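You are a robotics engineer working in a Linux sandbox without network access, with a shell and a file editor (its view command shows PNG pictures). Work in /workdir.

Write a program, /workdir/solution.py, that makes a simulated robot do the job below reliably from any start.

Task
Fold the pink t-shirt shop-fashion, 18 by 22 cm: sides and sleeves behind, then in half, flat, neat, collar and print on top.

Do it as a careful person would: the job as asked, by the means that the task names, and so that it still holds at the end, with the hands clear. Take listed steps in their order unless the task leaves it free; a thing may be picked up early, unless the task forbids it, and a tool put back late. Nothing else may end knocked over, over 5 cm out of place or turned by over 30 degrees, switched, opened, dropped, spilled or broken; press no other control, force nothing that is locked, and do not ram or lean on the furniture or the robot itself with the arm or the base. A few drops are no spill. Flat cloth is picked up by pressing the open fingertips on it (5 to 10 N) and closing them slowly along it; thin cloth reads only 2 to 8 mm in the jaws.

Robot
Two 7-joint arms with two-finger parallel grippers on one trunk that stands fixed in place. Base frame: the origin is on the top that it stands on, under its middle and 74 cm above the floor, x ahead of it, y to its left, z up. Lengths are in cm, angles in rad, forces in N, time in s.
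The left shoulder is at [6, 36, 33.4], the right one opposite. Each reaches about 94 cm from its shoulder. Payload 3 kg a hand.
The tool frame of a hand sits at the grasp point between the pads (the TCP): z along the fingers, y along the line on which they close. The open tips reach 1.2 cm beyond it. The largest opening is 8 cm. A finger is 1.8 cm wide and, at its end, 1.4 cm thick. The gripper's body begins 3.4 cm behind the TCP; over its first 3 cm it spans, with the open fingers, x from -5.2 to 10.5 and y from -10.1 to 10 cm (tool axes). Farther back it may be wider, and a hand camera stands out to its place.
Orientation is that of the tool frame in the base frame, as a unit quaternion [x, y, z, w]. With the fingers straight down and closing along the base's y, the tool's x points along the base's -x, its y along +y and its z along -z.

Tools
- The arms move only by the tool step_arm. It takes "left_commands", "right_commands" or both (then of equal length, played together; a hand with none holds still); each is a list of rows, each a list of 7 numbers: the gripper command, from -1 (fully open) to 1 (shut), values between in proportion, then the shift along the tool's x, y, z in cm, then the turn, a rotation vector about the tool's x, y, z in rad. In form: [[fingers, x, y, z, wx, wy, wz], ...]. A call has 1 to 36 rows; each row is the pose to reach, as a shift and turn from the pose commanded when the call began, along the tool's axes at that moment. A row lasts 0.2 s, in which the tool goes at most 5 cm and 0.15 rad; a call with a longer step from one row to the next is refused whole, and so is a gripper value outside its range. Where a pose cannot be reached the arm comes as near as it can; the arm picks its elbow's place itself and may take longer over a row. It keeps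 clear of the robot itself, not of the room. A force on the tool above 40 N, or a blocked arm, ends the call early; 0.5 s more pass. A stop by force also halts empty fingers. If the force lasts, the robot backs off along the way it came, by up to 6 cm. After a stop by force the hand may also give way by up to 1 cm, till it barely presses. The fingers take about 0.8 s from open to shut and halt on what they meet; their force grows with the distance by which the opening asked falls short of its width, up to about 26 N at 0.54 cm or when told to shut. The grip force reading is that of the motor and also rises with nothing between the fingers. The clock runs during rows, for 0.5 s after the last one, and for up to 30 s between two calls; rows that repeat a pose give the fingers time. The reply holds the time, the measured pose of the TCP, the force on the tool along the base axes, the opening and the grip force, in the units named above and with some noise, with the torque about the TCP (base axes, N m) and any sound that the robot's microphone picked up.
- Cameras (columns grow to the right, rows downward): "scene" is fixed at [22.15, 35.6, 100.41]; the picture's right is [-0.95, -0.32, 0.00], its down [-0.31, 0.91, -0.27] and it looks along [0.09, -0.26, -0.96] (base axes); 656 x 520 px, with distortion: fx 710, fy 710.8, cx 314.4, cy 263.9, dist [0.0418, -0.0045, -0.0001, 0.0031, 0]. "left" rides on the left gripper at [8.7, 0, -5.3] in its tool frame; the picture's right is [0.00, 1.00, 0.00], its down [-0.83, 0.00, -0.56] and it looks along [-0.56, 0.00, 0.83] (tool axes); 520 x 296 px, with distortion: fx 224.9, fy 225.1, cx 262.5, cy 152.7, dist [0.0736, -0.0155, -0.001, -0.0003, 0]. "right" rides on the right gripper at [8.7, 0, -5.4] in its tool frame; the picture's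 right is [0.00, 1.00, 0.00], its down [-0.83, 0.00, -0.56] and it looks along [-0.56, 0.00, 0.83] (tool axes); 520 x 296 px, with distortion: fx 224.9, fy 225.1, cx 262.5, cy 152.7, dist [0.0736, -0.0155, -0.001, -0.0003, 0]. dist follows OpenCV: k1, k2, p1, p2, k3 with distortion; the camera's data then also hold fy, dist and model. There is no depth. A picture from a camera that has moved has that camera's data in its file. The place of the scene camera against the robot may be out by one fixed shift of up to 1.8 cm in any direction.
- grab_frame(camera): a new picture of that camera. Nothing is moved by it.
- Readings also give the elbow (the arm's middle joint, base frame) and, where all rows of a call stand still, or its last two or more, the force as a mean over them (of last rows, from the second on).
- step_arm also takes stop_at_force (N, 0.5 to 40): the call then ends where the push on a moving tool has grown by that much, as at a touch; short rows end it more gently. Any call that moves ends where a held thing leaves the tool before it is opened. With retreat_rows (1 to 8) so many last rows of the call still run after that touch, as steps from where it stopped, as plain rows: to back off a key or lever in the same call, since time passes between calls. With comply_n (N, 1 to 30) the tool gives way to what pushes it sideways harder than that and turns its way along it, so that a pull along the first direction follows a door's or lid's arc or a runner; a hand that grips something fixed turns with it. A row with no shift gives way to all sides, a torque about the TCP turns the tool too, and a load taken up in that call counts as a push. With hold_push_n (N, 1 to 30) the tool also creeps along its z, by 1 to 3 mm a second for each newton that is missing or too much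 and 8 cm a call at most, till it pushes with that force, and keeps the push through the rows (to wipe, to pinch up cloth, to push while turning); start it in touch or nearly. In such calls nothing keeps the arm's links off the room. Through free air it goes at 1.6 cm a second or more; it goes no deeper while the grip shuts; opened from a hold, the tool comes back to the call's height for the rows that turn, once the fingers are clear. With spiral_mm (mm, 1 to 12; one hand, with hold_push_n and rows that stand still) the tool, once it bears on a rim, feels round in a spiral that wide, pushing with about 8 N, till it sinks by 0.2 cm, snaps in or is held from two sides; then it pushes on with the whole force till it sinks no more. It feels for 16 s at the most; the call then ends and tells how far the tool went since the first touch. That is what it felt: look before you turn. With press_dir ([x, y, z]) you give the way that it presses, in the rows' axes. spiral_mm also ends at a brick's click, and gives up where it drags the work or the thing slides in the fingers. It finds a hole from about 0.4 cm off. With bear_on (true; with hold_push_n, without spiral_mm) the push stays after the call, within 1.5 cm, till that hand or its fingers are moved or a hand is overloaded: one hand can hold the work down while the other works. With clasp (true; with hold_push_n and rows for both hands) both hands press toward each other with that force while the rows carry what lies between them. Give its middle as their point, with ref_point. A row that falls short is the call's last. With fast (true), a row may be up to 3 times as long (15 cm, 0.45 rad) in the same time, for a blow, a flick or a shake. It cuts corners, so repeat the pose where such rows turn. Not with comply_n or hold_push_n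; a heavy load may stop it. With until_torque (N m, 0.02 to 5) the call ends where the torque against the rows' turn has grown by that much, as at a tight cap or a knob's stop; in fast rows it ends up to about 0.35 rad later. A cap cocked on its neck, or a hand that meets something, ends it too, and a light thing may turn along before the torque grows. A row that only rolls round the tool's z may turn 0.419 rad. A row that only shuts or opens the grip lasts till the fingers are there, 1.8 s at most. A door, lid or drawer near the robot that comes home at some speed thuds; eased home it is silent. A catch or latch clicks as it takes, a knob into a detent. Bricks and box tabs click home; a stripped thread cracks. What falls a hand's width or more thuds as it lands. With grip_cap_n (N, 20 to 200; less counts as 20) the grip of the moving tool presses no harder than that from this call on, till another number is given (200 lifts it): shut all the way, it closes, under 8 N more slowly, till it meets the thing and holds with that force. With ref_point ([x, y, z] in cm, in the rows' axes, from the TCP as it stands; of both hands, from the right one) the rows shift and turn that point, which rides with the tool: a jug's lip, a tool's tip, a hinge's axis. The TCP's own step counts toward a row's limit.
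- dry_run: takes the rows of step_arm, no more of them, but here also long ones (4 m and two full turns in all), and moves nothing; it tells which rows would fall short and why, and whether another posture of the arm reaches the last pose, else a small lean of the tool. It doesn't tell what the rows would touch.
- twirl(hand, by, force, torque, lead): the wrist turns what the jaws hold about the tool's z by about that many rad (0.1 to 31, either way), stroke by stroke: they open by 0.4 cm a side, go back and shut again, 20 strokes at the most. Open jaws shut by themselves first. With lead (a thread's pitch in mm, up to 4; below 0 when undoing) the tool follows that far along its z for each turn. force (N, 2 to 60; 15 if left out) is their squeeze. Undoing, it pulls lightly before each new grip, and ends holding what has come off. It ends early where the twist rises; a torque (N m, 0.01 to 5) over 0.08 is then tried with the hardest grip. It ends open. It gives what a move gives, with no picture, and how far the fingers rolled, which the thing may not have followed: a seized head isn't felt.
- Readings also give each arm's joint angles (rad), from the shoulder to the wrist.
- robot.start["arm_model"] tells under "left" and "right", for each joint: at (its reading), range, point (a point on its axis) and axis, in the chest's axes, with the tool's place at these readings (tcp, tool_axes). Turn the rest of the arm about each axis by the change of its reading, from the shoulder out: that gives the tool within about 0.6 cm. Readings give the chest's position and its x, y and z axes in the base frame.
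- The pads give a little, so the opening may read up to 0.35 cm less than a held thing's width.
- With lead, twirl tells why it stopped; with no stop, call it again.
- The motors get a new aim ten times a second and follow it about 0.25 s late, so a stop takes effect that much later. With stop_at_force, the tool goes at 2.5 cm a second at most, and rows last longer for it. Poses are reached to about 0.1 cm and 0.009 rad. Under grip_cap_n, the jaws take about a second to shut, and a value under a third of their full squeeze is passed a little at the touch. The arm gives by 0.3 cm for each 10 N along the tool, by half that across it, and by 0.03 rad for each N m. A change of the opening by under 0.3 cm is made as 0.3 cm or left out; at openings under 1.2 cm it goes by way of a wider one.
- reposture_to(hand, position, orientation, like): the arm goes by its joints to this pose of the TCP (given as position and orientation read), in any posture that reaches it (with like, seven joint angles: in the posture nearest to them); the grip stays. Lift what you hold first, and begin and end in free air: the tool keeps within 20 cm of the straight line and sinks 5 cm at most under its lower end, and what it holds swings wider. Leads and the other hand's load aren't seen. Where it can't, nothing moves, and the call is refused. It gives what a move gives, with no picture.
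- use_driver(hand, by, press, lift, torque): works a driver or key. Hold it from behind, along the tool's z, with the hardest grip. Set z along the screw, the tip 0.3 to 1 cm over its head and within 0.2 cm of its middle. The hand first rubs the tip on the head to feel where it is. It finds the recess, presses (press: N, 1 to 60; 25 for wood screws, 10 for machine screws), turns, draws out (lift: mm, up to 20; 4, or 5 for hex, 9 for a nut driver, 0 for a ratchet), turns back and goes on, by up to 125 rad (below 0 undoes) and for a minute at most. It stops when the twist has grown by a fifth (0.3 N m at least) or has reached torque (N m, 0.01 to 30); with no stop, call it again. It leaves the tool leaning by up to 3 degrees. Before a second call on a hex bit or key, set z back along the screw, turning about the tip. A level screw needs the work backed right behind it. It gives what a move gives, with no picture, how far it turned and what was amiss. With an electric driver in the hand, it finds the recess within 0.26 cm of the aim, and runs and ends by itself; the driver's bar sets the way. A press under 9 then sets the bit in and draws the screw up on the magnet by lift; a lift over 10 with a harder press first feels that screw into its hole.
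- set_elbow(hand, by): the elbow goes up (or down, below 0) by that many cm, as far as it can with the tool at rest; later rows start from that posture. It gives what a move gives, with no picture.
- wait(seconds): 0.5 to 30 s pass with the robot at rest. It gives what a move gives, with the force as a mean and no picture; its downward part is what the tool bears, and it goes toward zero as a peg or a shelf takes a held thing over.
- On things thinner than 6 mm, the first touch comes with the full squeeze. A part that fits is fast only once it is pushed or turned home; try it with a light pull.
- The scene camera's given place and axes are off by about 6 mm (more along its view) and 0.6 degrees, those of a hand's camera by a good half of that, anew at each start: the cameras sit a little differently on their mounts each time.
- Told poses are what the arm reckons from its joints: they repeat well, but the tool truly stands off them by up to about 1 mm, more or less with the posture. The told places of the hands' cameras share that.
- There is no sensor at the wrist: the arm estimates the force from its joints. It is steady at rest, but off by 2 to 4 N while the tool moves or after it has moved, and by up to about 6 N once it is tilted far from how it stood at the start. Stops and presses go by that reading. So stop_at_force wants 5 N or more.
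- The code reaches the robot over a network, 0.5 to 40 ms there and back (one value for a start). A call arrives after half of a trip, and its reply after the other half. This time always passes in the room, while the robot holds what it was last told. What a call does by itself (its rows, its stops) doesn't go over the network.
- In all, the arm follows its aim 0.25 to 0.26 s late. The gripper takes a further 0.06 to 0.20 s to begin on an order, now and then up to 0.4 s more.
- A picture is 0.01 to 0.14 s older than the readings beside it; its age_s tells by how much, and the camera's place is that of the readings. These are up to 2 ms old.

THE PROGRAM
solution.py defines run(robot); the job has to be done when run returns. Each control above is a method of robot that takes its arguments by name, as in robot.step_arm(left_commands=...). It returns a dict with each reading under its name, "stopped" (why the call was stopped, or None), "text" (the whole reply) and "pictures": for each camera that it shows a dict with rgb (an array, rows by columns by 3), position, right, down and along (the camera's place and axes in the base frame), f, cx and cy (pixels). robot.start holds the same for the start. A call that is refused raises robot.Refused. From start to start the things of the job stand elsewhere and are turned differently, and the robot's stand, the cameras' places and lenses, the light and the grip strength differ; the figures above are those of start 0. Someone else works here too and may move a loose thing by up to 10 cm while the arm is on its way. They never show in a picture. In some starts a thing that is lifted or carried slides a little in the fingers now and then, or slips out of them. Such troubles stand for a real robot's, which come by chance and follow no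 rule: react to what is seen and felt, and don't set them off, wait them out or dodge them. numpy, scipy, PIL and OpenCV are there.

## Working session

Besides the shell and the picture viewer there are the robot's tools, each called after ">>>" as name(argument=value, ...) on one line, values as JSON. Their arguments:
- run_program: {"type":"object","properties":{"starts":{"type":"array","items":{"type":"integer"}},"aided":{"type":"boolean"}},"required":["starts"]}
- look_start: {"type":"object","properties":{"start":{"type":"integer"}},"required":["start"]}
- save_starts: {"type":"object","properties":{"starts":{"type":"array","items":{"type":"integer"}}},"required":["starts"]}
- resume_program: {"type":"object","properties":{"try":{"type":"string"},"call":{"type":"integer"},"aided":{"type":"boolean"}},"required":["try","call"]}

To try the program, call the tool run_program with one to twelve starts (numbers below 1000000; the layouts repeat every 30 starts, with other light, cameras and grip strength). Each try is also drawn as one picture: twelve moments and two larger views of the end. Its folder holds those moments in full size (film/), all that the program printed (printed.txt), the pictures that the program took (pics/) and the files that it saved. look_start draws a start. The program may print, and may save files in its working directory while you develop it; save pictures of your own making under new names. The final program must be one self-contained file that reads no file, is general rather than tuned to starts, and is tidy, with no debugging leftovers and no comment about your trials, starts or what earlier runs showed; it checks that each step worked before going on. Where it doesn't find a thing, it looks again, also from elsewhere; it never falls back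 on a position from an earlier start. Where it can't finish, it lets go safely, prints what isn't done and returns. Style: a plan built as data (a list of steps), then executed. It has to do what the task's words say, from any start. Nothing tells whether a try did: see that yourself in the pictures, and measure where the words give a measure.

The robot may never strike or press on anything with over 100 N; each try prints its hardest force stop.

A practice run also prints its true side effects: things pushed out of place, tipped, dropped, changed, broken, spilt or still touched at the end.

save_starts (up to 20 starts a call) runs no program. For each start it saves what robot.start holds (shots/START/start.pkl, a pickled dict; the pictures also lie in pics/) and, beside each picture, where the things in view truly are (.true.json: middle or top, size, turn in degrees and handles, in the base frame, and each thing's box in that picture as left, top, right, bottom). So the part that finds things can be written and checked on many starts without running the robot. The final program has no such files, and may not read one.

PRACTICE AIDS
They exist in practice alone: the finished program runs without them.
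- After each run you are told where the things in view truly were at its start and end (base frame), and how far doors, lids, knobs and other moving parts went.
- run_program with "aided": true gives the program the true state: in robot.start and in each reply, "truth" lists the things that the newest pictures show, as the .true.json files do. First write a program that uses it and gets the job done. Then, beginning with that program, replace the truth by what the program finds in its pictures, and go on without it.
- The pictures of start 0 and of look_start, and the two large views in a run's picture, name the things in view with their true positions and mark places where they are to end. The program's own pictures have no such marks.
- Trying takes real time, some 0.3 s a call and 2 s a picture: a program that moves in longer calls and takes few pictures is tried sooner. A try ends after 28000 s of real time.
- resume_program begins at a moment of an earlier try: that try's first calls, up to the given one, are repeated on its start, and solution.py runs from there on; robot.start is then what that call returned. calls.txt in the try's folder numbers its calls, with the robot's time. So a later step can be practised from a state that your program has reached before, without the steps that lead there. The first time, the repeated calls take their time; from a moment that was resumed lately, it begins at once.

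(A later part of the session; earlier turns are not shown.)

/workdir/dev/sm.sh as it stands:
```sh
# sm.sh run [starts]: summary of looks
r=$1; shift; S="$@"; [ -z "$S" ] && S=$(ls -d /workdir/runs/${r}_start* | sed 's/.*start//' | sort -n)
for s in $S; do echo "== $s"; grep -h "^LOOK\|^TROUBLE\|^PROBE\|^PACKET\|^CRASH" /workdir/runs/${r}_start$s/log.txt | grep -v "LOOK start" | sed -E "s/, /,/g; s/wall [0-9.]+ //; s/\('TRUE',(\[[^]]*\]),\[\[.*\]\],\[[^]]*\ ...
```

>>> run_program(starts=[0,30,14,18,23,1,5,8,10,15,26,12], aided=true)

```text
start 0: the program ran to its end; ended at 220 s after 120 calls; force stops 1, the hardest at 40 N; side effects: none; picture: runs/022_start0/film.png
truly, at the start (base frame, cm): pink t-shirt middle [28.0, 33.8, 2.2], its own corners (two of the hem, then the upper outer ends) [[31.8, 29.7, 0.3], [27.3, 34.0, 0.2], [32.9, 38.8, 0.1], [18.4, 26.1, 0.2]], the middle of its top edge [23.3, 37.1, 0.2], 22% lying open; gear clock leaflet middle [50.3, 76.5, 9.3], turned -90.0 degrees
truly, at the end (base frame, cm): pink t-shirt middle [37.1, -0.8, 1.4], its own corners (two of the hem, then the upper outer ends) [[30.5, -17.1, 0.2], [34.9, -3.6, 0.2], [31.4, 20.2, 0.9], [43.9, -16.6, 0.1]], the middle of its top edge [43.2, 9.1, 0.2], 33% lying open
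spread spread spread ! spread CAP

start 30: the program ran to its end; ended at 231 s after 149 calls; force stops 0; side effects: none; picture: runs/022_start30/film.png
truly, at the start (base frame, cm): pink t-shirt middle [28.0, 33.8, 2.2], its own corners (two of the hem, then the upper outer ends) [[31.8, 29.7, 0.3], [27.3, 34.0, 0.2], [32.9, 38.8, 0.1], [18.4, 26.1, 0.2]], the middle of its top edge [23.3, 37.1, 0.2], 22% lying open
truly, at the end (base frame, cm): pink t-shirt middle [35.6, 0.0, 1.5], its own corners (two of the hem, then the upper outer ends) [[25.7, -5.2, 1.1], [29.6, 2.3, 1.9], [33.8, -1.4, 1.1], [34.4, -9.4, 1.4]], the middle of its top edge [25.3, -1.7, 1.1], 26% lying open
spread lay lay lay side1 side2 half

start 14: the program ran to its end; ended at 223 s after 124 calls; force stops 0; side effects: none; picture: runs/022_start14/film.png
truly, at the start (base frame, cm): pink t-shirt middle [25.0, 52.8, 2.2], its own corners (two of the hem, then the upper outer ends) [[25.1, 47.2, 0.3], [24.6, 53.4, 0.2], [32.0, 53.3, 0.1], [12.7, 53.3, 0.2]], the middle of its top edge [23.6, 58.4, 0.2], 22% lying open
truly, at the end (base frame, cm): pink t-shirt middle [45.4, 1.0, 0.5], its own corners (two of the hem, then the upper outer ends) [[21.0, -12.8, 0.6], [27.8, 17.9, 0.3], [59.9, 21.8, 0.2], [55.7, -22.9, 0.6]], the middle of its top edge [61.9, 1.9, 0.2], 85% lying open
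spread spread lay lay CAP

start 18: the program ran to its end; ended at 264 s after 166 calls; force stops 0; side effects: none; picture: runs/022_start18/film.png
truly, at the start (base frame, cm): pink t-shirt middle [29.6, 32.8, 2.2], its own corners (two of the hem, then the upper outer ends) [[33.6, 28.9, 0.3], [28.9, 32.9, 0.2], [34.1, 38.1, 0.1], [20.5, 24.4, 0.2]], the middle of its top edge [24.6, 35.7, 0.2], 22% lying open; gear clock leaflet middle [60.3, 76.5, 9.3], turned -90.0 degrees
truly, at the end (base frame, cm): pink t-shirt middle [38.7, 1.5, 1.4], its own corners (two of the hem, then the upper outer ends) [[28.6, -5.6, 1.6], [27.7, 4.4, 1.0], [38.4, -1.7, 0.8], [37.9, 1.4, 0.5]], the middle of its top edge [28.1, 1.8, 0.5], 26% lying open
spread spread spread lay side1 side2 half

start 23: the program ran to its end; ended at 175 s after 114 calls; force stops 0; side effects: none; picture: runs/022_start23/film.png
truly, at the start (base frame, cm): pink t-shirt middle [31.9, 46.4, 2.2], its own corners (two of the hem, then the upper outer ends) [[34.8, 41.7, 0.3], [31.3, 46.7, 0.2], [37.6, 50.4, 0.1], [21.0, 40.7, 0.2]], the middle of its top edge [27.9, 50.5, 0.2], 22% lying open
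truly, at the end (base frame, cm): pink t-shirt middle [39.3, 0.9, 1.5], its own corners (two of the hem, then the upper outer ends) [[29.4, -0.4, 1.5], [28.6, 4.0, 1.1], [37.8, -1.5, 1.3], [42.2, -5.1, 0.8]], the middle of its top edge [28.7, 1.2, 1.4], 25% lying open
spread lay side1 side2 half

start 1: the program ran to its end; ended at 184 s after 101 calls; force stops 0; side effects: none; picture: runs/022_start1/film.png
truly, at the start (base frame, cm): pink t-shirt middle [29.2, 36.5, 2.2], its own corners (two of the hem, then the upper outer ends) [[33.5, 32.9, 0.3], [28.5, 36.6, 0.2], [33.5, 42.1, 0.1], [20.7, 27.7, 0.2]], the middle of its top edge [24.1, 39.2, 0.2], 22% lying open
truly, at the end (base frame, cm): pink t-shirt middle [31.4, -1.4, 0.9], its own corners (two of the hem, then the upper outer ends) [[39.7, 1.8, 0.8], [33.5, 23.0, 0.7], [47.5, 11.0, 0.5], [29.6, -27.3, 1.9]], the middle of its top edge [38.9, -13.8, 0.2], 48% lying open
spread spread spread CAP

start 5: the program ran to its end; ended at 201 s after 111 calls; force stops 0; side effects: none; picture: runs/022_start5/film.png
truly, at the start (base frame, cm): pink t-shirt middle [25.8, 23.6, 2.2], its own corners (two of the hem, then the upper outer ends) [[28.3, 18.6, 0.3], [25.2, 24.0, 0.2], [31.9, 27.1, 0.1], [14.5, 18.8, 0.2]], the middle of its top edge [22.2, 28.1, 0.2], 22% lying open; gear clock leaflet middle [55.4, 71.5, 9.3], turned -90.0 degrees
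truly, at the end (base frame, cm): pink t-shirt middle [30.1, -5.1, 1.0], its own corners (two of the hem, then the upper outer ends) [[37.3, -0.2, 0.6], [31.5, 19.6, 0.6], [41.7, 6.8, 0.1], [30.2, -29.9, 1.5]], the middle of its top edge [34.1, -17.9, 0.2], 39% lying open
spread spread spread CAP

start 8: the program ran to its end; ended at 218 s after 122 calls; force stops 0; side effects: none; picture: runs/022_start8/film.png
truly, at the start (base frame, cm): pink t-shirt middle [29.0, 20.4, 2.2], its own corners (two of the hem, then the upper outer ends) [[30.4, 15.0, 0.3], [28.6, 20.9, 0.2], [35.8, 22.4, 0.1], [16.9, 18.3, 0.2]], the middle of its top edge [26.5, 25.6, 0.2], 22% lying open; gear clock leaflet middle [55.4, 71.5, 9.3], turned -90.0 degrees
truly, at the end (base frame, cm): pink t-shirt middle [31.2, -0.6, 0.8], its own corners (two of the hem, then the upper outer ends) [[39.0, 4.8, 0.2], [24.6, 25.1, 0.5], [46.1, 10.2, 0.5], [20.1, -24.6, 0.2]], the middle of its top edge [40.6, -14.4, 0.2], 58% lying open
spread spread spread spread CAP

start 10: the program ran to its end; ended at 165 s after 113 calls; force stops 0; side effects: none; picture: runs/022_start10/film.png
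truly, at the start (base frame, cm): pink t-shirt middle [28.5, 25.3, 2.2], its own corners (two of the hem, then the upper outer ends) [[32.3, 21.3, 0.3], [27.8, 25.5, 0.2], [33.3, 30.4, 0.1], [19.0, 17.4, 0.1]], the middle of its top edge [23.7, 28.5, 0.2], 22% lying open; gear clock leaflet middle [55.3, 71.5, 9.3], turned -90.0 degrees
truly, at the end (base frame, cm): pink t-shirt middle [38.2, 0.0, 1.4], its own corners (two of the hem, then the upper outer ends) [[26.5, -2.9, 1.5], [26.5, 4.2, 1.4], [38.4, -4.1, 1.3], [40.6, 1.9, 0.8]], the middle of its top edge [28.0, 1.4, 1.5], 26% lying open
spread lay side1 side2 half

start 15: the program ran to its end; ended at 306 s after 194 calls; force stops 0; side effects: none; picture: runs/022_start15/film.png
truly, at the start (base frame, cm): pink t-shirt middle [29.0, 29.6, 2.2], its own corners (two of the hem, then the upper outer ends) [[33.2, 25.9, 0.3], [28.3, 29.7, 0.2], [33.3, 35.1, 0.1], [20.3, 20.9, 0.2]], the middle of its top edge [23.9, 32.3, 0.2], 22% lying open; gear clock leaflet middle [55.4, 71.5, 9.3], turned -90.0 degrees
truly, at the end (base frame, cm): pink t-shirt middle [37.5, -2.0, 1.4], its own corners (two of the hem, then the upper outer ends) [[26.5, -3.8, 1.9], [27.6, 2.8, 1.5], [35.5, -6.4, 1.3], [35.7, -1.1, 0.5]], the middle of its top edge [26.6, -1.2, 1.4], 26% lying open
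spread spread spread spread lay side1 side2 half

start 26: the program ran to its end; ended at 300 s after 183 calls; force stops 0; side effects: none; picture: runs/022_start26/film.png
truly, at the start (base frame, cm): pink t-shirt middle [29.0, 20.0, 2.2], its own corners (two of the hem, then the upper outer ends) [[32.0, 15.3, 0.3], [28.4, 20.4, 0.2], [34.7, 24.1, 0.1], [18.2, 14.1, 0.2]], the middle of its top edge [24.9, 24.1, 0.2], 22% lying open; gear clock leaflet middle [55.3, 71.5, 9.3], turned -90.0 degrees
truly, at the end (base frame, cm): pink t-shirt middle [37.9, -1.9, 1.5], its own corners (two of the hem, then the upper outer ends) [[26.8, -4.4, 1.3], [28.4, 2.1, 1.0], [36.2, -6.5, 2.2], [39.2, -9.3, 1.8]], the middle of its top edge [27.1, -2.1, 1.2], 25% lying open
spread spread lay spread lay side1 side2 half

start 12: the program ran to its end; ended at 179 s after 115 calls; force stops 0; side effects: none; picture: runs/022_start12/film.png
truly, at the start (base frame, cm): pink t-shirt middle [30.8, 43.1, 2.2], its own corners (two of the hem, then the upper outer ends) [[32.4, 37.8, 0.3], [30.3, 43.6, 0.2], [37.4, 45.5, 0.1], [18.8, 40.4, 0.2]], the middle of its top edge [28.0, 48.2, 0.2], 22% lying open; gear clock leaflet middle [60.3, 86.5, 9.3], turned -90.0 degrees
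truly, at the end (base frame, cm): pink t-shirt middle [39.3, 0.6, 1.5], its own corners (two of the hem, then the upper outer ends) [[29.3, -3.2, 1.5], [28.9, 2.4, 1.0], [39.0, -1.8, 1.5], [43.1, -4.7, 1.3]], the middle of its top edge [28.8, -0.7, 1.0], 26% lying open
spread lay side1 side2 half
```

```bash
cd /workdir/dev; sh sm.sh 022; python spr.py 022
```

```text
== 0
spread A928 [28.2,47.8] p0.3 [1.61,6.05,3.96,3.75]  0.64,3.6)
spread A776 [23.5,47.8] p0.0 [0.97,7.36,4.79,2.81]  0.53,3.8)
spread A671 [22.5,44.0] p0.0 [1.2,7.79,5.21,3.3]  0.45,4.0)
 ! stopped in row 10 (right hand): the force on the tool passed its limit at 40 N 
spread A478 [16.0,43.1] p0.0 [1.07,10.14,7.07,3.49]  0.33,4.7)
== 1
spread A651 [22.2,51.0] p0.0 [1.12,8.29,5.4,3.19]  0.45,4.0)
spread A683 [22.1,49.5] p0.0 [0.97,8.13,5.42,2.99]  0.47,3.5)
spread A698 [22.6,50.1] p0.0 [1.03,8.0,5.26,2.96]  0.48,3.0)
== 5
spread A660 [22.1,49.8] p0.0 [1.14,8.12,5.24,3.34]  0.45,3.7)
spread A552 [17.5,50.8] p12.4 [1.61,9.56,6.84,3.52]  0.38,3.4)
spread A567 [18.6,50.5] p5.9 [1.71,9.42,6.76,3.28]  0.39,3.1)
== 8
spread A522 [18.9,51.7] p8.1 [1.59,9.6,7.14,3.86]  0.37,4.4)
spread A533 [18.1,51.4] p13.1 [1.61,9.59,6.95,3.71]  0.37,4.3)
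spread A581 [18.4,51.1] p0.0 [1.54,9.45,6.69,3.31]  0.4,3.9)
spread A870 [27.1,50.3] p0.0 [1.05,6.58,3.78,3.38]  0.58,3.0)
== 10
spread A1023 [31.2,52.2] p0.0 [0.54,5.48,3.22,3.65]  0.66,3.7)
lay A1496 [43.6,50.4] p0.0 [0.44,0.71,2.91,5.34]  0.96,2.4)
side1 A1097 [33.8,45.1] p0.0 [1.86,4.0,0.72,2.81]  0.71,2.8)
side2 A781 [18.9,45.0] p0.0 [1.87,7.73,4.16,0.46]  0.51,2.8)
half A405 [19.6,22.3] p37.3 [4.31,10.54,8.28,6.99]  0.26,3.9)
PACKET [19.5,21.9] 0.918 33.7
== 12
spread A1073 [32.9,51.1] p0.0 [0.37,5.03,3.16,3.66]  0.71,3.3)
lay A1469 [44.4,48.7] p0.0 [0.6,0.65,2.69,5.2]  0.97,2.4)
side1 A1091 [33.0,45.1] p0.0 [1.93,4.16,0.76,2.73]  0.71,3.0)
side2 A758 [18.2,44.8] p0.0 [1.92,8.02,4.45,0.46]  0.49,3.8)
half A384 [18.6,22.7] p18.6 [4.42,10.83,8.53,7.08]  0.26,4.2)
PACKET [18.5,22.1] 0.902 22.7
== 14
spread A771 [24.4,53.5] p0.0 [1.04,7.56,5.01,3.09]  0.52,2.9)
spread A779 [24.4,53.5] p0.0 [0.66,7.43,4.76,3.11]  0.52,3.3)
lay A1283 [39.7,45.7] p0.0 [0.89,2.08,2.73,4.67]  0.84,3.1)
lay A1303 [39.9,46.3] p0.0 [0.91,2.01,2.83,4.79]  0.85,2.9)
== 15
spread A609 [20.0,51.8] p0.4 [1.72,8.94,6.29,3.46]  0.41,5.6)
spread A664 [21.3,52.3] p0.0 [1.33,8.48,5.51,2.75]  0.46,2.9)
spread A601 [21.0,53.0] p8.4 [1.64,9.0,6.35,3.47]  0.41,3.6)
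spread A846 [27.5,51.6] p0.0 [0.41,6.79,4.09,3.27]  0.58,3.3)
lay A1403 [42.4,49.3] p0.0 [0.58,0.98,2.6,4.89]  0.92,2.0)
side1 A1084 [33.5,42.5] p0.0 [1.84,3.83,0.74,2.91]  0.72,2.6)
side2 A735 [18.8,42.8] p0.0 [1.79,7.96,4.41,0.71]  0.49,3.8)
half A385 [19.0,21.4] p33.2 [4.72,10.86,8.6,7.32]  0.26,4.3)
PACKET [19.0,20.9] 0.939 32.8
== 18
spread A580 [20.6,49.4] p7.7 [1.07,8.85,6.25,3.31]  0.4,2.9)
spread A511 [17.0,51.5] p9.6 [1.37,9.96,7.07,3.86]  0.36,4.3)
spread A1025 [31.5,49.8] p0.0 [0.37,5.08,3.1,3.62]  0.7,2.5)
lay A1367 [42.0,48.2] p0.0 [0.6,1.29,2.49,4.7]  0.92,1.8)
side1 A1025 [33.2,44.0] p0.0 [1.9,4.41,1.23,2.51]  0.69,2.5)
side2 A735 [18.9,44.0] p0.0 [1.77,7.94,4.41,0.81]  0.5,3.3)
half A382 [19.7,21.5] p26.8 [4.67,10.93,8.7,7.33]  0.26,4.1)
PACKET [19.5,20.9] 0.904 28.8
== 23
spread A953 [29.6,51.5] p0.0 [0.45,5.88,3.33,3.53]  0.64,3.5)
lay A1428 [43.2,48.3] p0.0 [0.55,0.74,2.7,5.08]  0.94,1.9)
side1 A1072 [33.1,44.3] p0.0 [1.99,4.14,0.76,2.62]  0.71,2.7)
side2 A738 [17.8,44.3] p0.0 [1.91,8.11,4.53,0.62]  0.49,3.2)
half A374 [18.3,21.8] p26.6 [4.79,11.04,8.67,7.33]  0.25,4.2)
PACKET [18.0,21.4] 0.93 27.1
== 26
spread A536 [22.2,48.8] p0.0 [1.37,9.14,6.81,4.45]  0.38,3.6)
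spread A731 [23.3,50.2] p0.0 [0.68,7.57,4.63,2.96]  0.5,3.7)
lay A1141 [37.2,44.9] p0.0 [2.25,3.54,3.64,4.28]  0.77,4.7)
spread A887 [26.0,50.2] p0.0 [0.62,6.39,3.69,3.14]  0.61,3.1)
lay A1383 [42.7,47.0] p0.0 [0.54,1.04,2.49,4.88]  0.93,2.5)
side1 A1048 [31.6,42.7] p0.0 [1.76,4.25,0.9,2.78]  0.71,2.5)
side2 A717 [17.6,43.6] p0.0 [1.78,8.17,4.59,0.76]  0.48,4.1)
half A365 [18.0,21.5] p29.2 [4.79,11.13,8.76,7.39]  0.25,4.4)
PACKET [17.8,21.2] 0.929 32.8
== 30
spread A862 [25.9,50.3] p0.0 [0.79,6.6,3.88,3.36]  0.58,3.2)
lay A1323 [41.5,45.1] p0.0 [0.68,1.51,2.54,4.81]  0.88,3.2)
lay A1338 [41.3,45.3] p0.0 [0.83,1.47,2.62,4.89]  0.88,3.0)
lay A1375 [42.0,45.7] p0.0 [0.59,1.2,2.6,5.05]  0.92,2.9)
side1 A1030 [31.0,42.8] p0.0 [1.75,4.61,1.16,2.65]  0.68,3.1)
side2 A747 [18.4,43.3] p0.0 [1.77,7.89,4.31,0.55]  0.5,3.5)
half A381 [20.1,22.0] p23.6 [4.83,10.92,8.68,7.35]  0.26,4.8)
PACKET [19.8,21.5] 0.864 27.3
0 
    [hold hemB@14 low slvB z34 pick slvB e1.1 z34] o0.26 [hold slvB@4 low hemB z29 pick slvA e1.5 z28] o0.22 => spread area 928 print 0.3 y1.61 
    [hold slvB@2 low hemB z26 pick hemB e0.7 z26] o0.24 => spread area 776 print 0.0 y0.97 
    [hold hemB@2 low slvB z26 pick slvB e0.7 z26] o0.00 [hold hemB@2 low slvB z26 pick slvB e1.1 z26] o0.15 => spread area 671 print 0.0 y1.2 
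    [hold slvA@1 low hemA z28 pick hemA e1.0 z28] o0.26 TROUBLE spread the shirt out: stopped in row 10 (r => spread area 478 print 0.0 y1.07
1 
    [hold hemB@14 low slvB z34 pick slvB e1.4 z34] o0.27 [hold slvB@2 low hemB z27 pick hemB e0.6 z27] o0.24 => spread area 651 print 0.0 y1.12 
    [hold slvB@1 low hemB z25 pick hemB e0.4 z25] o0.27 => spread area 683 print 0.0 y0.97 
    [hold hemB@2 low slvB z26 pick slvB e0.7 z27] o0.41 [hold hemB@2 low slvB z26 pick slvB e1.1 z26] o0.37 [hold hemB@2 low slvB z26 pick slvB e0.8 z26] o0.37 => spread area 698 print 0.0 y1.03
5 
    [hold hemB@13 low slvB z35 pick slvB e0.9 z35] o0.19 [hold slvB@2 low hemB z24 pick hemB e1.1 z24] o0.31 => spread area 660 print 0.0 y1.14 
    [hold slvB@1 low hemB z26 pick hemB e2.1 z25] o0.25 => spread area 552 print 12.4 y1.61 
    [hold hemB@2 low slvB z26 pick slvB e0.7 z26] o0.37 [hold hemB@2 low slvB z26 pick slvB e1.4 z26] o0.43 [hold hemB@2 low slvB z26 pick slvB e0.6 z26] o0.47 [hold hemB@2 low slvB z26 pick slvB e1.1 z26] o0.40 => spread area 567 print 5.9 y1.71
8 
    [hold hemB@11 low slvB z36 pick slvB e1.4 z36] o0.25 [hold slvB@1 low hemB z27 pick hemB e0.7 z27] o0.26 => spread area 522 print 8.1 y1.59 
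    [hold slvB@1 low hemB z26 pick hemB e0.4 z26] o0.00 [hold slvB@1 low hemB z25 pick hemB e0.4 z25] o0.23 => spread area 533 print 13.1 y1.61 
    [hold hemB@1 low slvB z26 pick slvB e1.6 z26] o0.25 => spread area 581 print 0.0 y1.54 
    [hold hemB@2 low slvB z29 pick slvB e1.7 z29] o0.31 => spread area 870 print 0.0 y1.05
10 
    [hold slvA@16 low slvB z33 pick slvB e0.5 z33] o0.25 [hold slvB@2 low hemB z28 pick hemB e0.9 z28] o0.28 => spread area 1023 print 0.0 y0.54
12 
    [hold hemB@12 low slvB z37 pick slvB e1.2 z37] o0.42 [hold slvB@2 low hemB z28 pick hemB e1.5 z28] o0.25 => spread area 1073 print 0.0 y0.37
14 
    [hold slvA@4 low hemA z44 pick hemA e2.3 z44] o0.29 [hold hemA@2 low slvA z27 pick slvA e1.7 z28] o0.35 [hold hemA@2 low slvA z27 pick slvA e0.3 z28] o0.35 [hold hemA@3 low slvA z27 pick slvA e1.0 z27] o0.26 => spread area 771 print 0.0 y1.04 
    [hold hemA@1 low slvA z24 pick slvA e17.1 z22] o0.00 [hold hemA@1 low slvA z24 none] [hold hemA@1 low slvA z24 pick slvA e0.8 z24] o0.26 => spread area 779 print 0.0 y0.66
15 
    [hold slvA@16 low slvB z33 pick slvB e1.2 z33] o0.25 [hold slvB@2 low hemB z27 pick hemB e0.5 z28] o0.23 => spread area 609 print 0.4 y1.72 
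    [hold slvB@1 low hemB z24 pick hemB e0.9 z25] o0.23 => spread area 664 print 0.0 y1.33 
    [hold hemB@1 low slvB z25 none] [hold hemB@1 low slvB z24 pick slvB e0.5 z25] o0.25 => spread area 601 print 8.4 y1.64 
    [hold slvA@2 low hemA z24 pick hemA e0.5 z24] o0.27 => spread area 846 print 0.0 y0.41
18 
    [hold slvA@16 low slvB z34 pick slvB e1.1 z34] o0.27 [hold slvB@2 low hemB z25 pick hemB e0.4 z25] o0.24 => spread area 580 print 7.7 y1.07 
    [hold slvB@1 low hemB z26 pick hemB e0.8 z26] o0.27 => spread area 511 print 9.6 y1.37 
    [hold hemB@0 low slvB z25 pick slvB e0.7 z25] o0.26 => spread area 1025 print 0.0 y0.37
23 
    [hold slvA@11 low slvB z36 pick slvB e1.0 z35] o0.27 [hold slvB@2 low hemB z27 pick hemB e0.1 z27] o0.25 => spread area 953 print 0.0 y0.45
26 
    [hold hemB@15 low slvB z34 pick slvB e1.2 z34] o0.26 [hold slvB@2 low hemB z26 pick hemB e1.3 z26] o0.26 => spread area 536 print 0.0 y1.37 
    [hold slvB@1 low hemB z26 pick hemB e0.7 z26] o0.26 => spread area 731 print 0.0 y0.68 
    [hold slvA@1 low hemA z24 pick hemA e1.2 z24] o0.32 => spread area 887 print 0.0 y0.62
30 
    [hold slvA@15 low slvB z33 pick slvB e0.9 z33] o0.23 [hold slvB@3 low hemB z27 pick hemB e0.9 z28] o0.29 => spread area 862 print 0.0 y0.79
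```

```bash
cd /workdir/dev; cat tops.py; python tops.py 022 7 0.5 spread
```

```text
import sys,glob,cv2,numpy as np
# tops.py run cols scale [pattern] [starts]
run,cols,sc=sys.argv[1],int(sys.argv[2]),float(sys.argv[3]); pat=sys.argv[4] if len(sys.argv)>4 else '*'; st=sys.argv[5:]
ims=[]
for d in sorted(glob.glob(f'/workdir/runs/{run}_start*'),key=lambda d:int(d.split('start')[-1])):
    s=d.split('start')[-1]
    if st and s not in st: continue
    for f in sorted(glob.glob(d+f'/top_{pat}.png')):
        if 'top_00' in f and pat=='*': continue
        o=cv2.imread(f); im=np.vstack([o[:18,120:410],o[64:,130:420]]); im=cv2.resize(im,None,fx=sc,fy=sc,interpolation=cv2.INTER_CUBIC)
        cv2.putText(im,s+':'+f.split('top_')[-1][:2],(3,im.shape[0]-5),0,.5,(0,0,255),2); ims.append(im)
while len(ims)%cols: ims.append(0*ims[0])
cv2.imwrite('/workdir/dev/v.png',np.vstack([np.hstack(ims[i:i+cols]) for i in range(0,len(ims),cols)]))Traceback (most recent call last):
  File "/workdir/dev/tops.py", line 13, in <module>
    cv2.imwrite('/workdir/dev/v.png',np.vstack([np.hstack(ims[i:i+cols]) for i in range(0,len(ims),cols)]))
                                     ~~~~~~~~~^^^^^^^^^^^^^^^^^^^^^^^^^^^^^^^^^^^^^^^^^^^^^^^^^^^^^^^^^^^^
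    return _nx.concatenate(arrs, 0, dtype=dtype, casting=casting)
           ~~~~~~~~~~~~~~~^^^^^^^^^^^^^^^^^^^^^^^^^^^^^^^^^^^^^^^
ValueError: need at least one array to concatenate
```

View /workdir/dev/v.png

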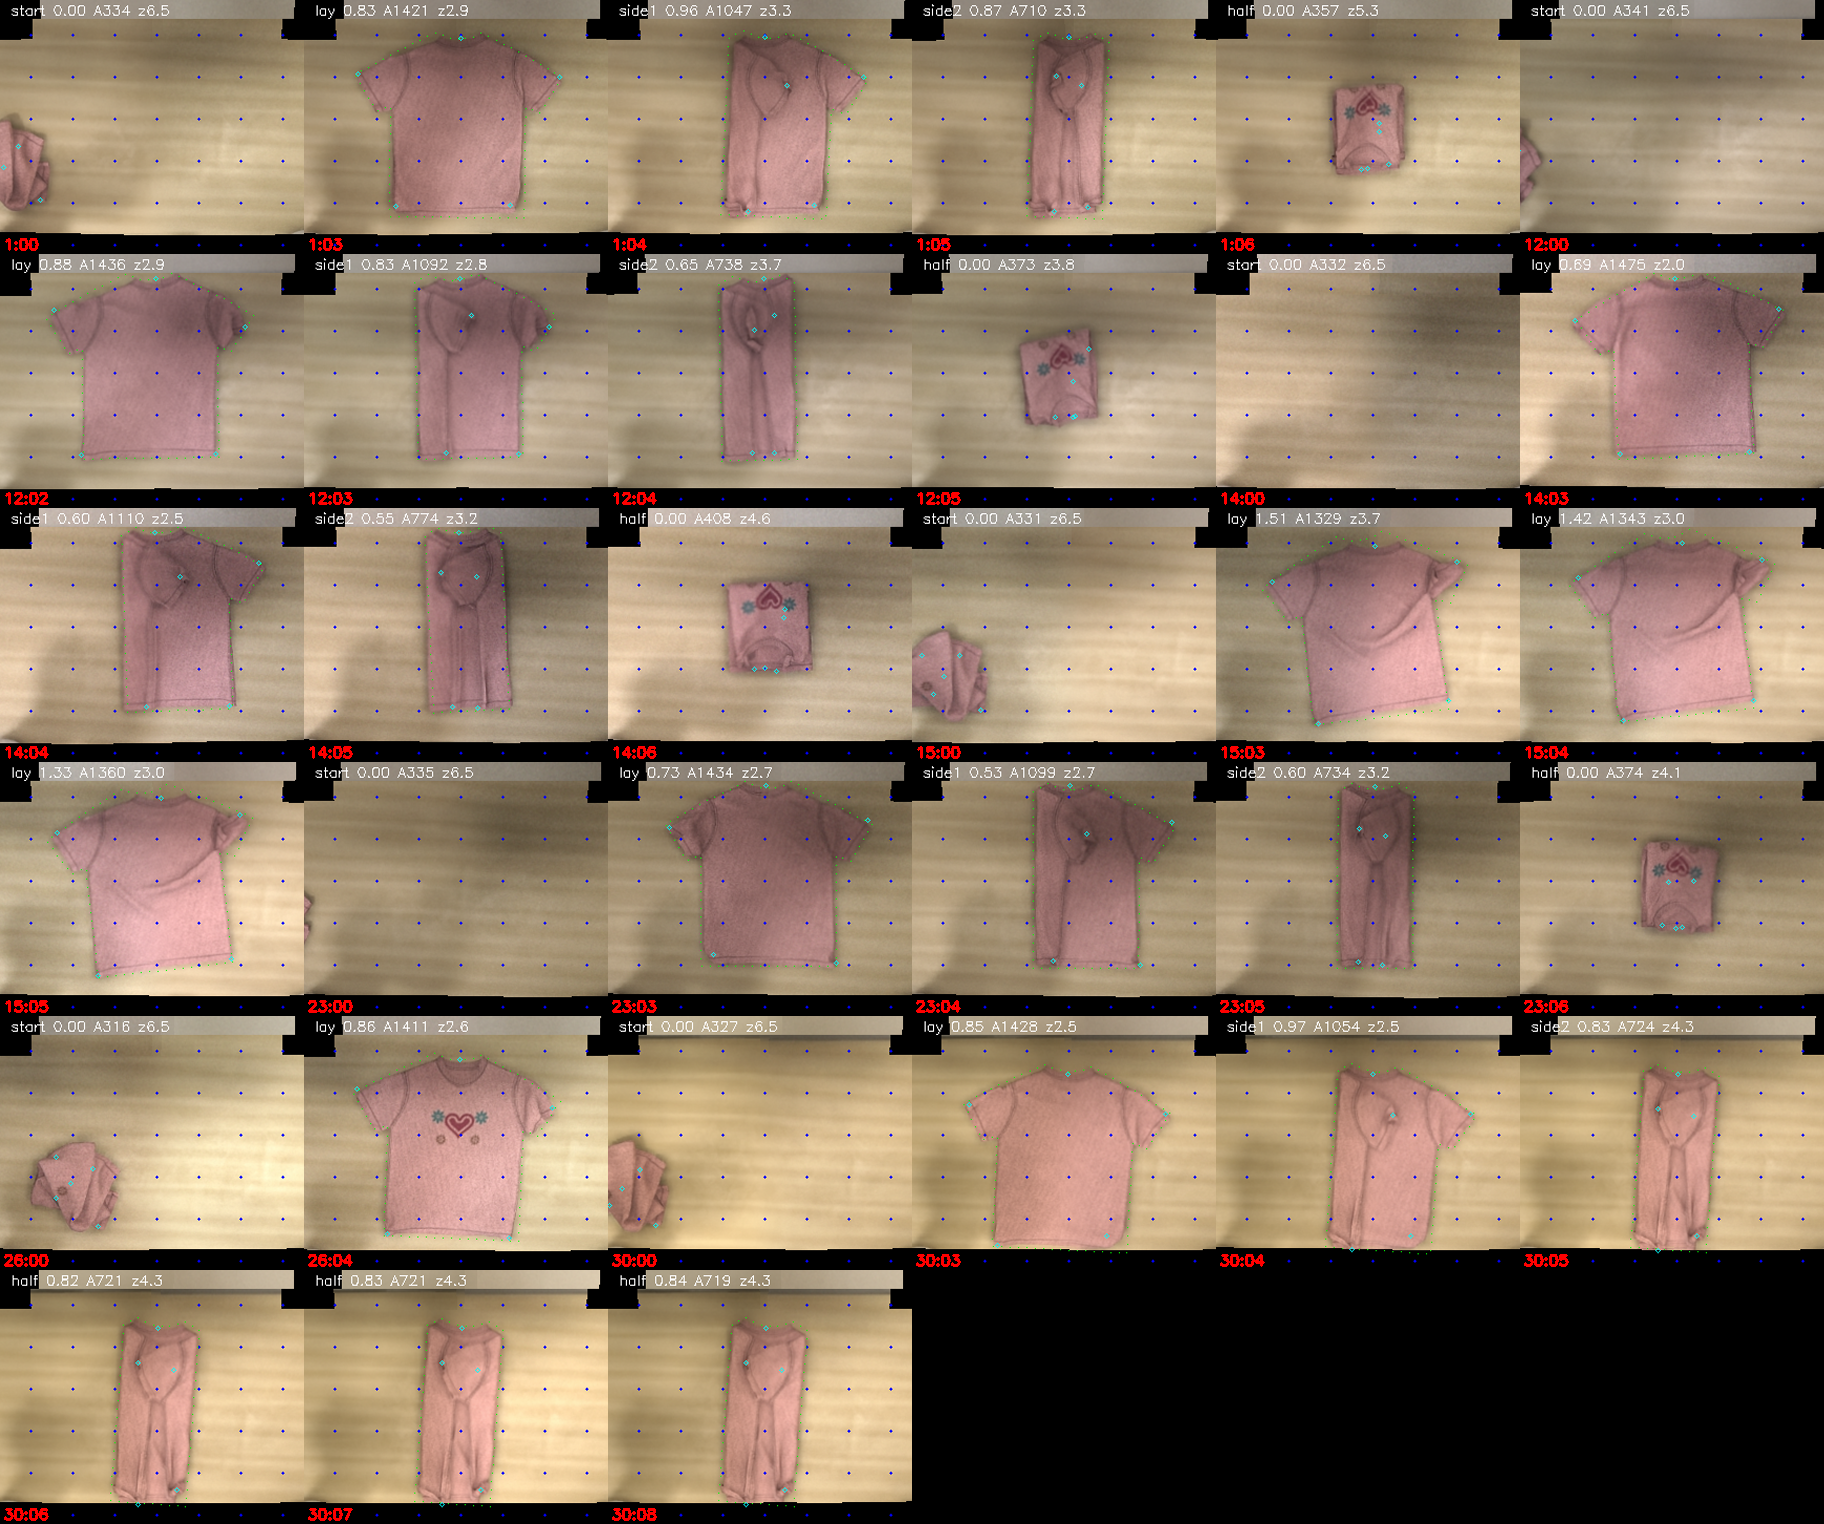

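```bash
cd /workdir/dev; python tops.py 022 7 0.9 '*spread'
```

```text
(no output)
```

View /workdir/dev/v.png

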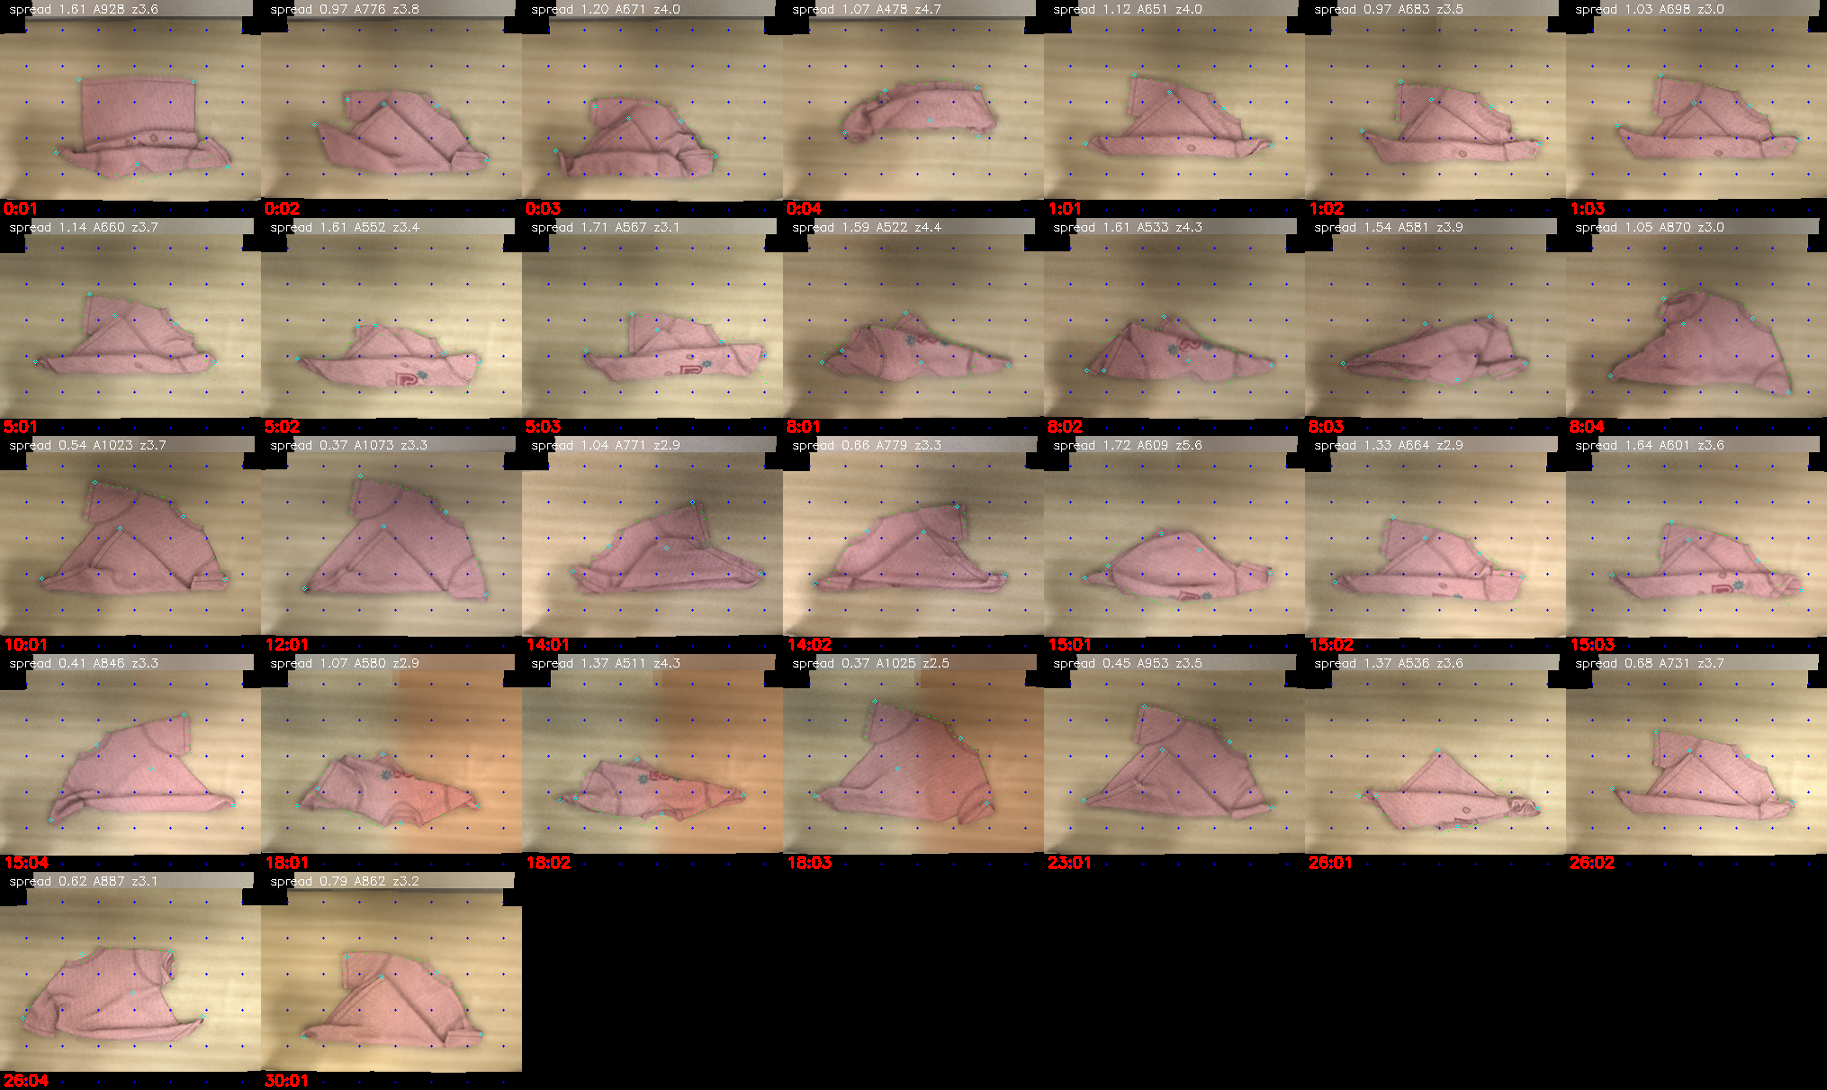

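```bash
cd /workdir/dev; grep -n "def spread" -A26 src_020/e_skills.py; grep -h "^\[spread\]\|^\[release" ../runs/022_start1/log.txt | head -6 | cut -c1-330; grep -h "^\[spread\]\|^\[release" ../runs/022_start12/log.txt | head -3 | cut -c1-330; grep -h -B3 -A3 "stopped in row" ../runs/022_start0/log.txt | cut -c1-400 | head -20
```

```text
222:    def spread(self):
223-        """Pass the shirt from corner to corner till two far ones are held, then lay it out."""
224-        rig = self.rig
225-        hand = OTHER[self.lift_heap()]
226-        for catches in range(1, 5):
227-            self.catch_lowest_corner(hand, single=catches > 1)
228-            span = np.linalg.norm(rig.at("left") - rig.at("right"))
229-            if catches == 4 or catches > 1 and span > 42:
230-                break
231-            self.hand_over(hand)
232-            hand = OTHER[hand]
233-        far = min(self.wall - 9, 60)
234-
235-        def both(x, z, yaw, pitch):
236-            return {h: aim((x, SIDE[h] * (span + 3.5) / 2, z), -SIDE[h] * yaw, pitch) for h in HANDS}
237-
238-        rig.move(both(far - 13, 44, 50, 30), both(far - 13, 39, 20, 20) | {"rows": 5})
239-        self.check_hold(*HANDS)
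240-        rig.move(both(far, 39, 15, 20), both(far - 4, 31, 15, 15), both(far - 32, 2.8, 40, -28))
241-        self.release()
242-
243-    # ---- laying flat
244-
245-    def yoke(self):
246-        """The line of the shoulders, if it lies open."""
247-        if self.view.area > 600:
248-            fit = self.view.fit(*YOKES, collar_far=False)
[spread] t=57.6 real=489   | l [47.0, 25.0, 38.8, -20.0, 20.4, -0.0] F[0.6, -3.7, -1.9] o0.24 g32.2 q[-0.1, -0.6, 0.3, 2.6, 0.4, 0.8, -0.4] E[-6.3, 31.8, 63.4] | r [47.0, -25.2, 39.0, 20.0, 20.2, -0.2] F[-1.9, 2.1, -0.5] o0.27 g32.4 q[0.0, -0.6, 0.2, 2.6, 0.2, 0.8, -0.3] E[-5.9, -34.3, 63.8]
[spread] t=62.1 real=539   | l [28.0, 25.1, 2.8, -39.8, -34.0, 0.3] F[-0.2, -1.3, -1.3] o0.24 g32.0 q[-0.1, 0.3, 0.5, 2.8, -0.4, 0.8, 0.2] E[22.5, 33.6, 61.5] | r [27.8, -25.1, 2.9, 39.8, -34.0, -0.2] F[-0.7, 1.8, 0.6] o0.27 g32.2 q[0.1, 0.3, 0.4, 2.8, -0.3, 0.7, 0.1] E[21.5, -31.8, 61.8]
[release] t=64.7 real=563   | l [35.7, 18.7, 17.8, -40.2, -33.9, -0.1] F[-0.8, -1.6, -2.2] o3.54 g0.0 q[-0.1, 0.0, 0.7, 2.5, -0.1, 1.3, -0.1] E[13.1, 31.6, 65.0] | r [35.7, -18.7, 17.7, 39.6, -34.2, 0.4] F[0.0, -0.1, -0.1] o3.47 g0.1 q[0.1, 0.0, 0.5, 2.5, -0.1, 1.3, -0.1] E[13.2, -31.6, 64.9]
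[spread] t=100.5 real=807   | l [47.0, 26.1, 38.8, -20.0, 20.3, -0.1] F[1.2, -3.0, -1.7] o0.27 g32.4 q[-0.2, -0.7, 0.4, 2.6, 0.4, 0.8, -0.4] E[-6.4, 31.0, 63.2] | r [47.1, -26.0, 39.0, 20.2, 20.3, 0.1] F[-1.3, 2.5, -1.1] o0.51 g5.7 q[0.0, -0.6, 0.2, 2.6, 0.2, 0.8, -0.3] E[-5.9, -34.3, 63.8]
[spread] t=104.2 real=842   | l [27.8, 25.9, 2.8, -40.1, -33.8, -0.3] F[1.6, -2.1, -1.1] o0.24 g31.9 q[-0.2, 0.3, 0.6, 2.8, -0.4, 0.8, 0.2] E[22.4, 34.3, 61.6] | r [27.9, -26.1, 2.9, 39.7, -34.2, -0.2] F[0.1, 1.4, 1.2] o0.54 g6.3 q[0.0, 0.3, 0.4, 2.8, -0.4, 0.7, 0.1] E[21.6, -32.5, 61.9]
[release] t=106.9 real=858   | l [36.1, 19.4, 17.5, -40.1, -35.8, -0.9] F[-1.0, 0.3, -2.1] o3.54 g0.0 q[-0.2, 0.0, 0.7, 2.5, -0.1, 1.3, -0.1] E[14.2, 31.9, 64.7] | r [36.1, -19.7, 17.5, 40.1, -35.5, 1.3] F[0.1, 0.6, 0.8] o3.54 g0.0 q[0.0, 0.0, 0.5, 2.5, -0.1, 1.3, -0.1] E[13.9, -31.8, 64.8]
[spread] t=63.2 real=598   | l [47.1, 24.2, 39.0, -20.2, 19.9, 0.0] F[-1.2, -0.2, 1.7] o0.2 g35.8 q[-0.1, -0.6, 0.4, 2.6, 0.4, 0.8, -0.3] E[-6.0, 31.6, 63.4] | r [47.0, -24.3, 39.1, 20.1, 19.9, -0.1] F[0.2, -0.3, -1.4] o0.42 g9.2 q[0.0, -0.6, 0.2, 2.6, 0.2, 0.8, -0.2] E[-5.7, -34.4, 63.9]
[spread] t=67.0 real=643   | l [27.9, 24.2, 2.9, -39.9, -34.1, -0.0] F[0.6, -1.1, -1.1] o0.2 g36.2 q[-0.1, 0.3, 0.6, 2.7, -0.4, 0.8, 0.2] E[22.6, 33.3, 61.4] | r [27.9, -24.1, 2.7, 40.0, -33.9, -0.0] F[-2.9, -2.5, -0.3] o0.42 g9.0 q[0.1, 0.3, 0.4, 2.7, -0.3, 0.7, 0.1] E[21.8, -31.3, 61.6]
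[release] t=69.6 real=665   | l [35.6, 17.7, 17.8, -39.9, -34.0, 0.0] F[0.9, 0.3, -1.7] o3.5 g0.1 q[-0.1, 0.0, 0.7, 2.5, -0.1, 1.3, -0.1] E[13.5, 31.5, 64.9] | r [35.6, -17.7, 17.7, 40.0, -33.8, -0.1] F[-2.4, -1.0, 1.0] o3.52 g0.2 q[0.1, 0.0, 0.5, 2.5, -0.1, 1.3, -0.1] E[13.4, -31.4, 64.9]
[lowest_corner] t=196.9 real=1551   | l [45.0, 27.6, 74.8, -40.2, 44.9, -0.1] F[0.6, -2.4, -2.5] o0.53 g25.6 q[0.4, -0.7, -0.2, 1.9, 0.2, 1.2, -0.5] E[-5.7, 43.3, 63.0] | r [41.0, 8.0, 33.8, 89.6, 55.8, 0.0] F[1.2, 2.7, 0.8] o8.01 g0.0 q[0.7, -0.1, 0.1, 2.4, 1.5, 0.6, -1.9] E[8.5, -32.7, 65.8]
corner [43.4, 28.2, 28.5] [[42.8, 27.5, 28.0], [39.4, 25.1, 43.9], [45.7, 27.1, 74.0], [49.1, 26.5, 30.4]]
[catch_lowest_corner] t=204.7 real=1637   | l [45.0, 27.6, 74.8, -40.2, 44.9, -0.1] F[0.4, -2.5, -2.5] o0.53 g26.1 q[0.4, -0.7, -0.2, 1.9, 0.2, 1.2, -0.5] E[-5.7, 43.3, 63.0] | r [43.5, 28.6, 30.3, 90.1, 86.8, 0.2] F[2.6, 5.2, -1.7] o0.26 g11.5 q[0.8, 0.4, 0.2, 1.9, 2.2, 0.8, -2.6] E[19.8, -20.1, 58.3]
[spread] t=207.1 real=1711 stopped in row 10 (right hand): the force on the tool passed its limit at 40 N (the readin  | l [43.4, 25.5, 56.0, -46.2, 35.8, 0.2] F[1.1, -0.3, -2.6] o0.53 g26.0 q[0.4, -0.8, -0.2, 2.4, 0.2, 1.0, -0.6] E[-9.8, 44.8, 60.6] | r [42.7, -3.4, 38.6, 65.8, 52.4, 0.2] F[0.5, 2.1, -0.6] o0.26 g11.2 q[0.6, -0.4, 0.1, 2.6, 1.3, 0.4, -1.5] E[0.4, -39.1, 65.4]
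TROUBLE spread the shirt out: stopped in row 10 (right hand): the force on the tool passed its limit at 40 N (the readings are from after the stop); the commanded pose is now the measured one
[let_go] t=212.4 real=1775   | l [31.9, 14.1, 8.0, -0.3, -0.1, 0.1] F[0.3, -0.3, 0.0] o0.51 g26.0 q[0.2, 0.0, 0.5, 2.9, -0.1, 0.2, 0.8] E[13.8, 30.6, 64.7] | r [31.9, -14.0, 7.9, 0.2, 0.1, 0.1] F[1.3, 1.1, 2.1] o0.26 g11.5 q[-0.4, 0.1, 1.0, 2.9, -0.4, 0.2, 0.9] E[15.3, -32.3, 64.5]
[release] t=215.3 real=1799   | l [34.3, 14.1, 25.8, -0.2, -7.9, -0.2] F[-0.8, -1.2, 0.0] o3.52 g0.1 q[0.3, -0.4, 0.3, 2.7, 0.3, 1.0, 0.4] E[-1.1, 35.2, 65.3] | r [34.5, -14.0, 25.8, -0.0, -8.0, 0.1] F[-2.7, 1.3, 0.4] o3.48 g0.0 q[-0.1, -0.5, 0.7, 2.7, 0.5, 1.1, 0.2] E[-4.5, -29.2, 63.6]
[look] t=217.4 real=1801   | l [41.0, 14.5, 48.7, 0.2, -23.3, 0.0] F[-1.7, -1.9, -0.8] o7.96 g0.1 q[0.2, -0.2, 0.2, 1.9, 0.2, 1.9, 0.4] E[6.3, 34.2, 66.0] | r [41.0, -14.5, 48.6, -0.1, -23.2, -0.1] F[-1.7, 0.2, -0.5] o8.01 g0.0 q[-0.2, -0.3, 0.6, 1.9, 0.3, 1.9, 0.3] E[5.1, -31.2, 65.7]
```

```bash
cd /workdir/dev; python tops.py 020 7 0.9 '*spread'; ls ../runs/022_start1/ | head -50; ls ../runs/022_start1/film
```

```text
calls.txt
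film
film.png
hold_019.1_pinch_left.jpg
hold_081.1_pinch_right.jpg
hold_124.1_pinch_left.jpg
log.txt
pics
printed.txt
snap_000_look.pkl
snap_001_look.pkl
snap_002_close_view.pkl
snap_003_lowest_corner.pkl
snap_004_lowest_corner.pkl
snap_005_lowest_corner.pkl
snap_006_lowest_corner.pkl
snap_007_look.pkl
snap_008_look.pkl
snap_009_close_view.pkl
snap_010_lowest_corner.pkl
snap_011_lowest_corner.pkl
snap_012_look.pkl
snap_013_look.pkl
snap_014_close_view.pkl
snap_015_lowest_corner.pkl
snap_016_lowest_corner.pkl
snap_017_lowest_corner.pkl
snap_018_lowest_corner.pkl
snap_019_lowest_corner.pkl
snap_020_lowest_corner.pkl
snap_021_look.pkl
snap_022_look.pkl
solution.py
top_00_start.png
top_01_spread.png
top_02_spread.png
top_03_spread.png
00_0s.png
01_13s.png
02_32s.png
03_46s.png
04_62s.png
05_72s.png
06_93s.png
07_107s.png
08_122s.png
09_140s.png
10_168s.png
11_184s.png
```

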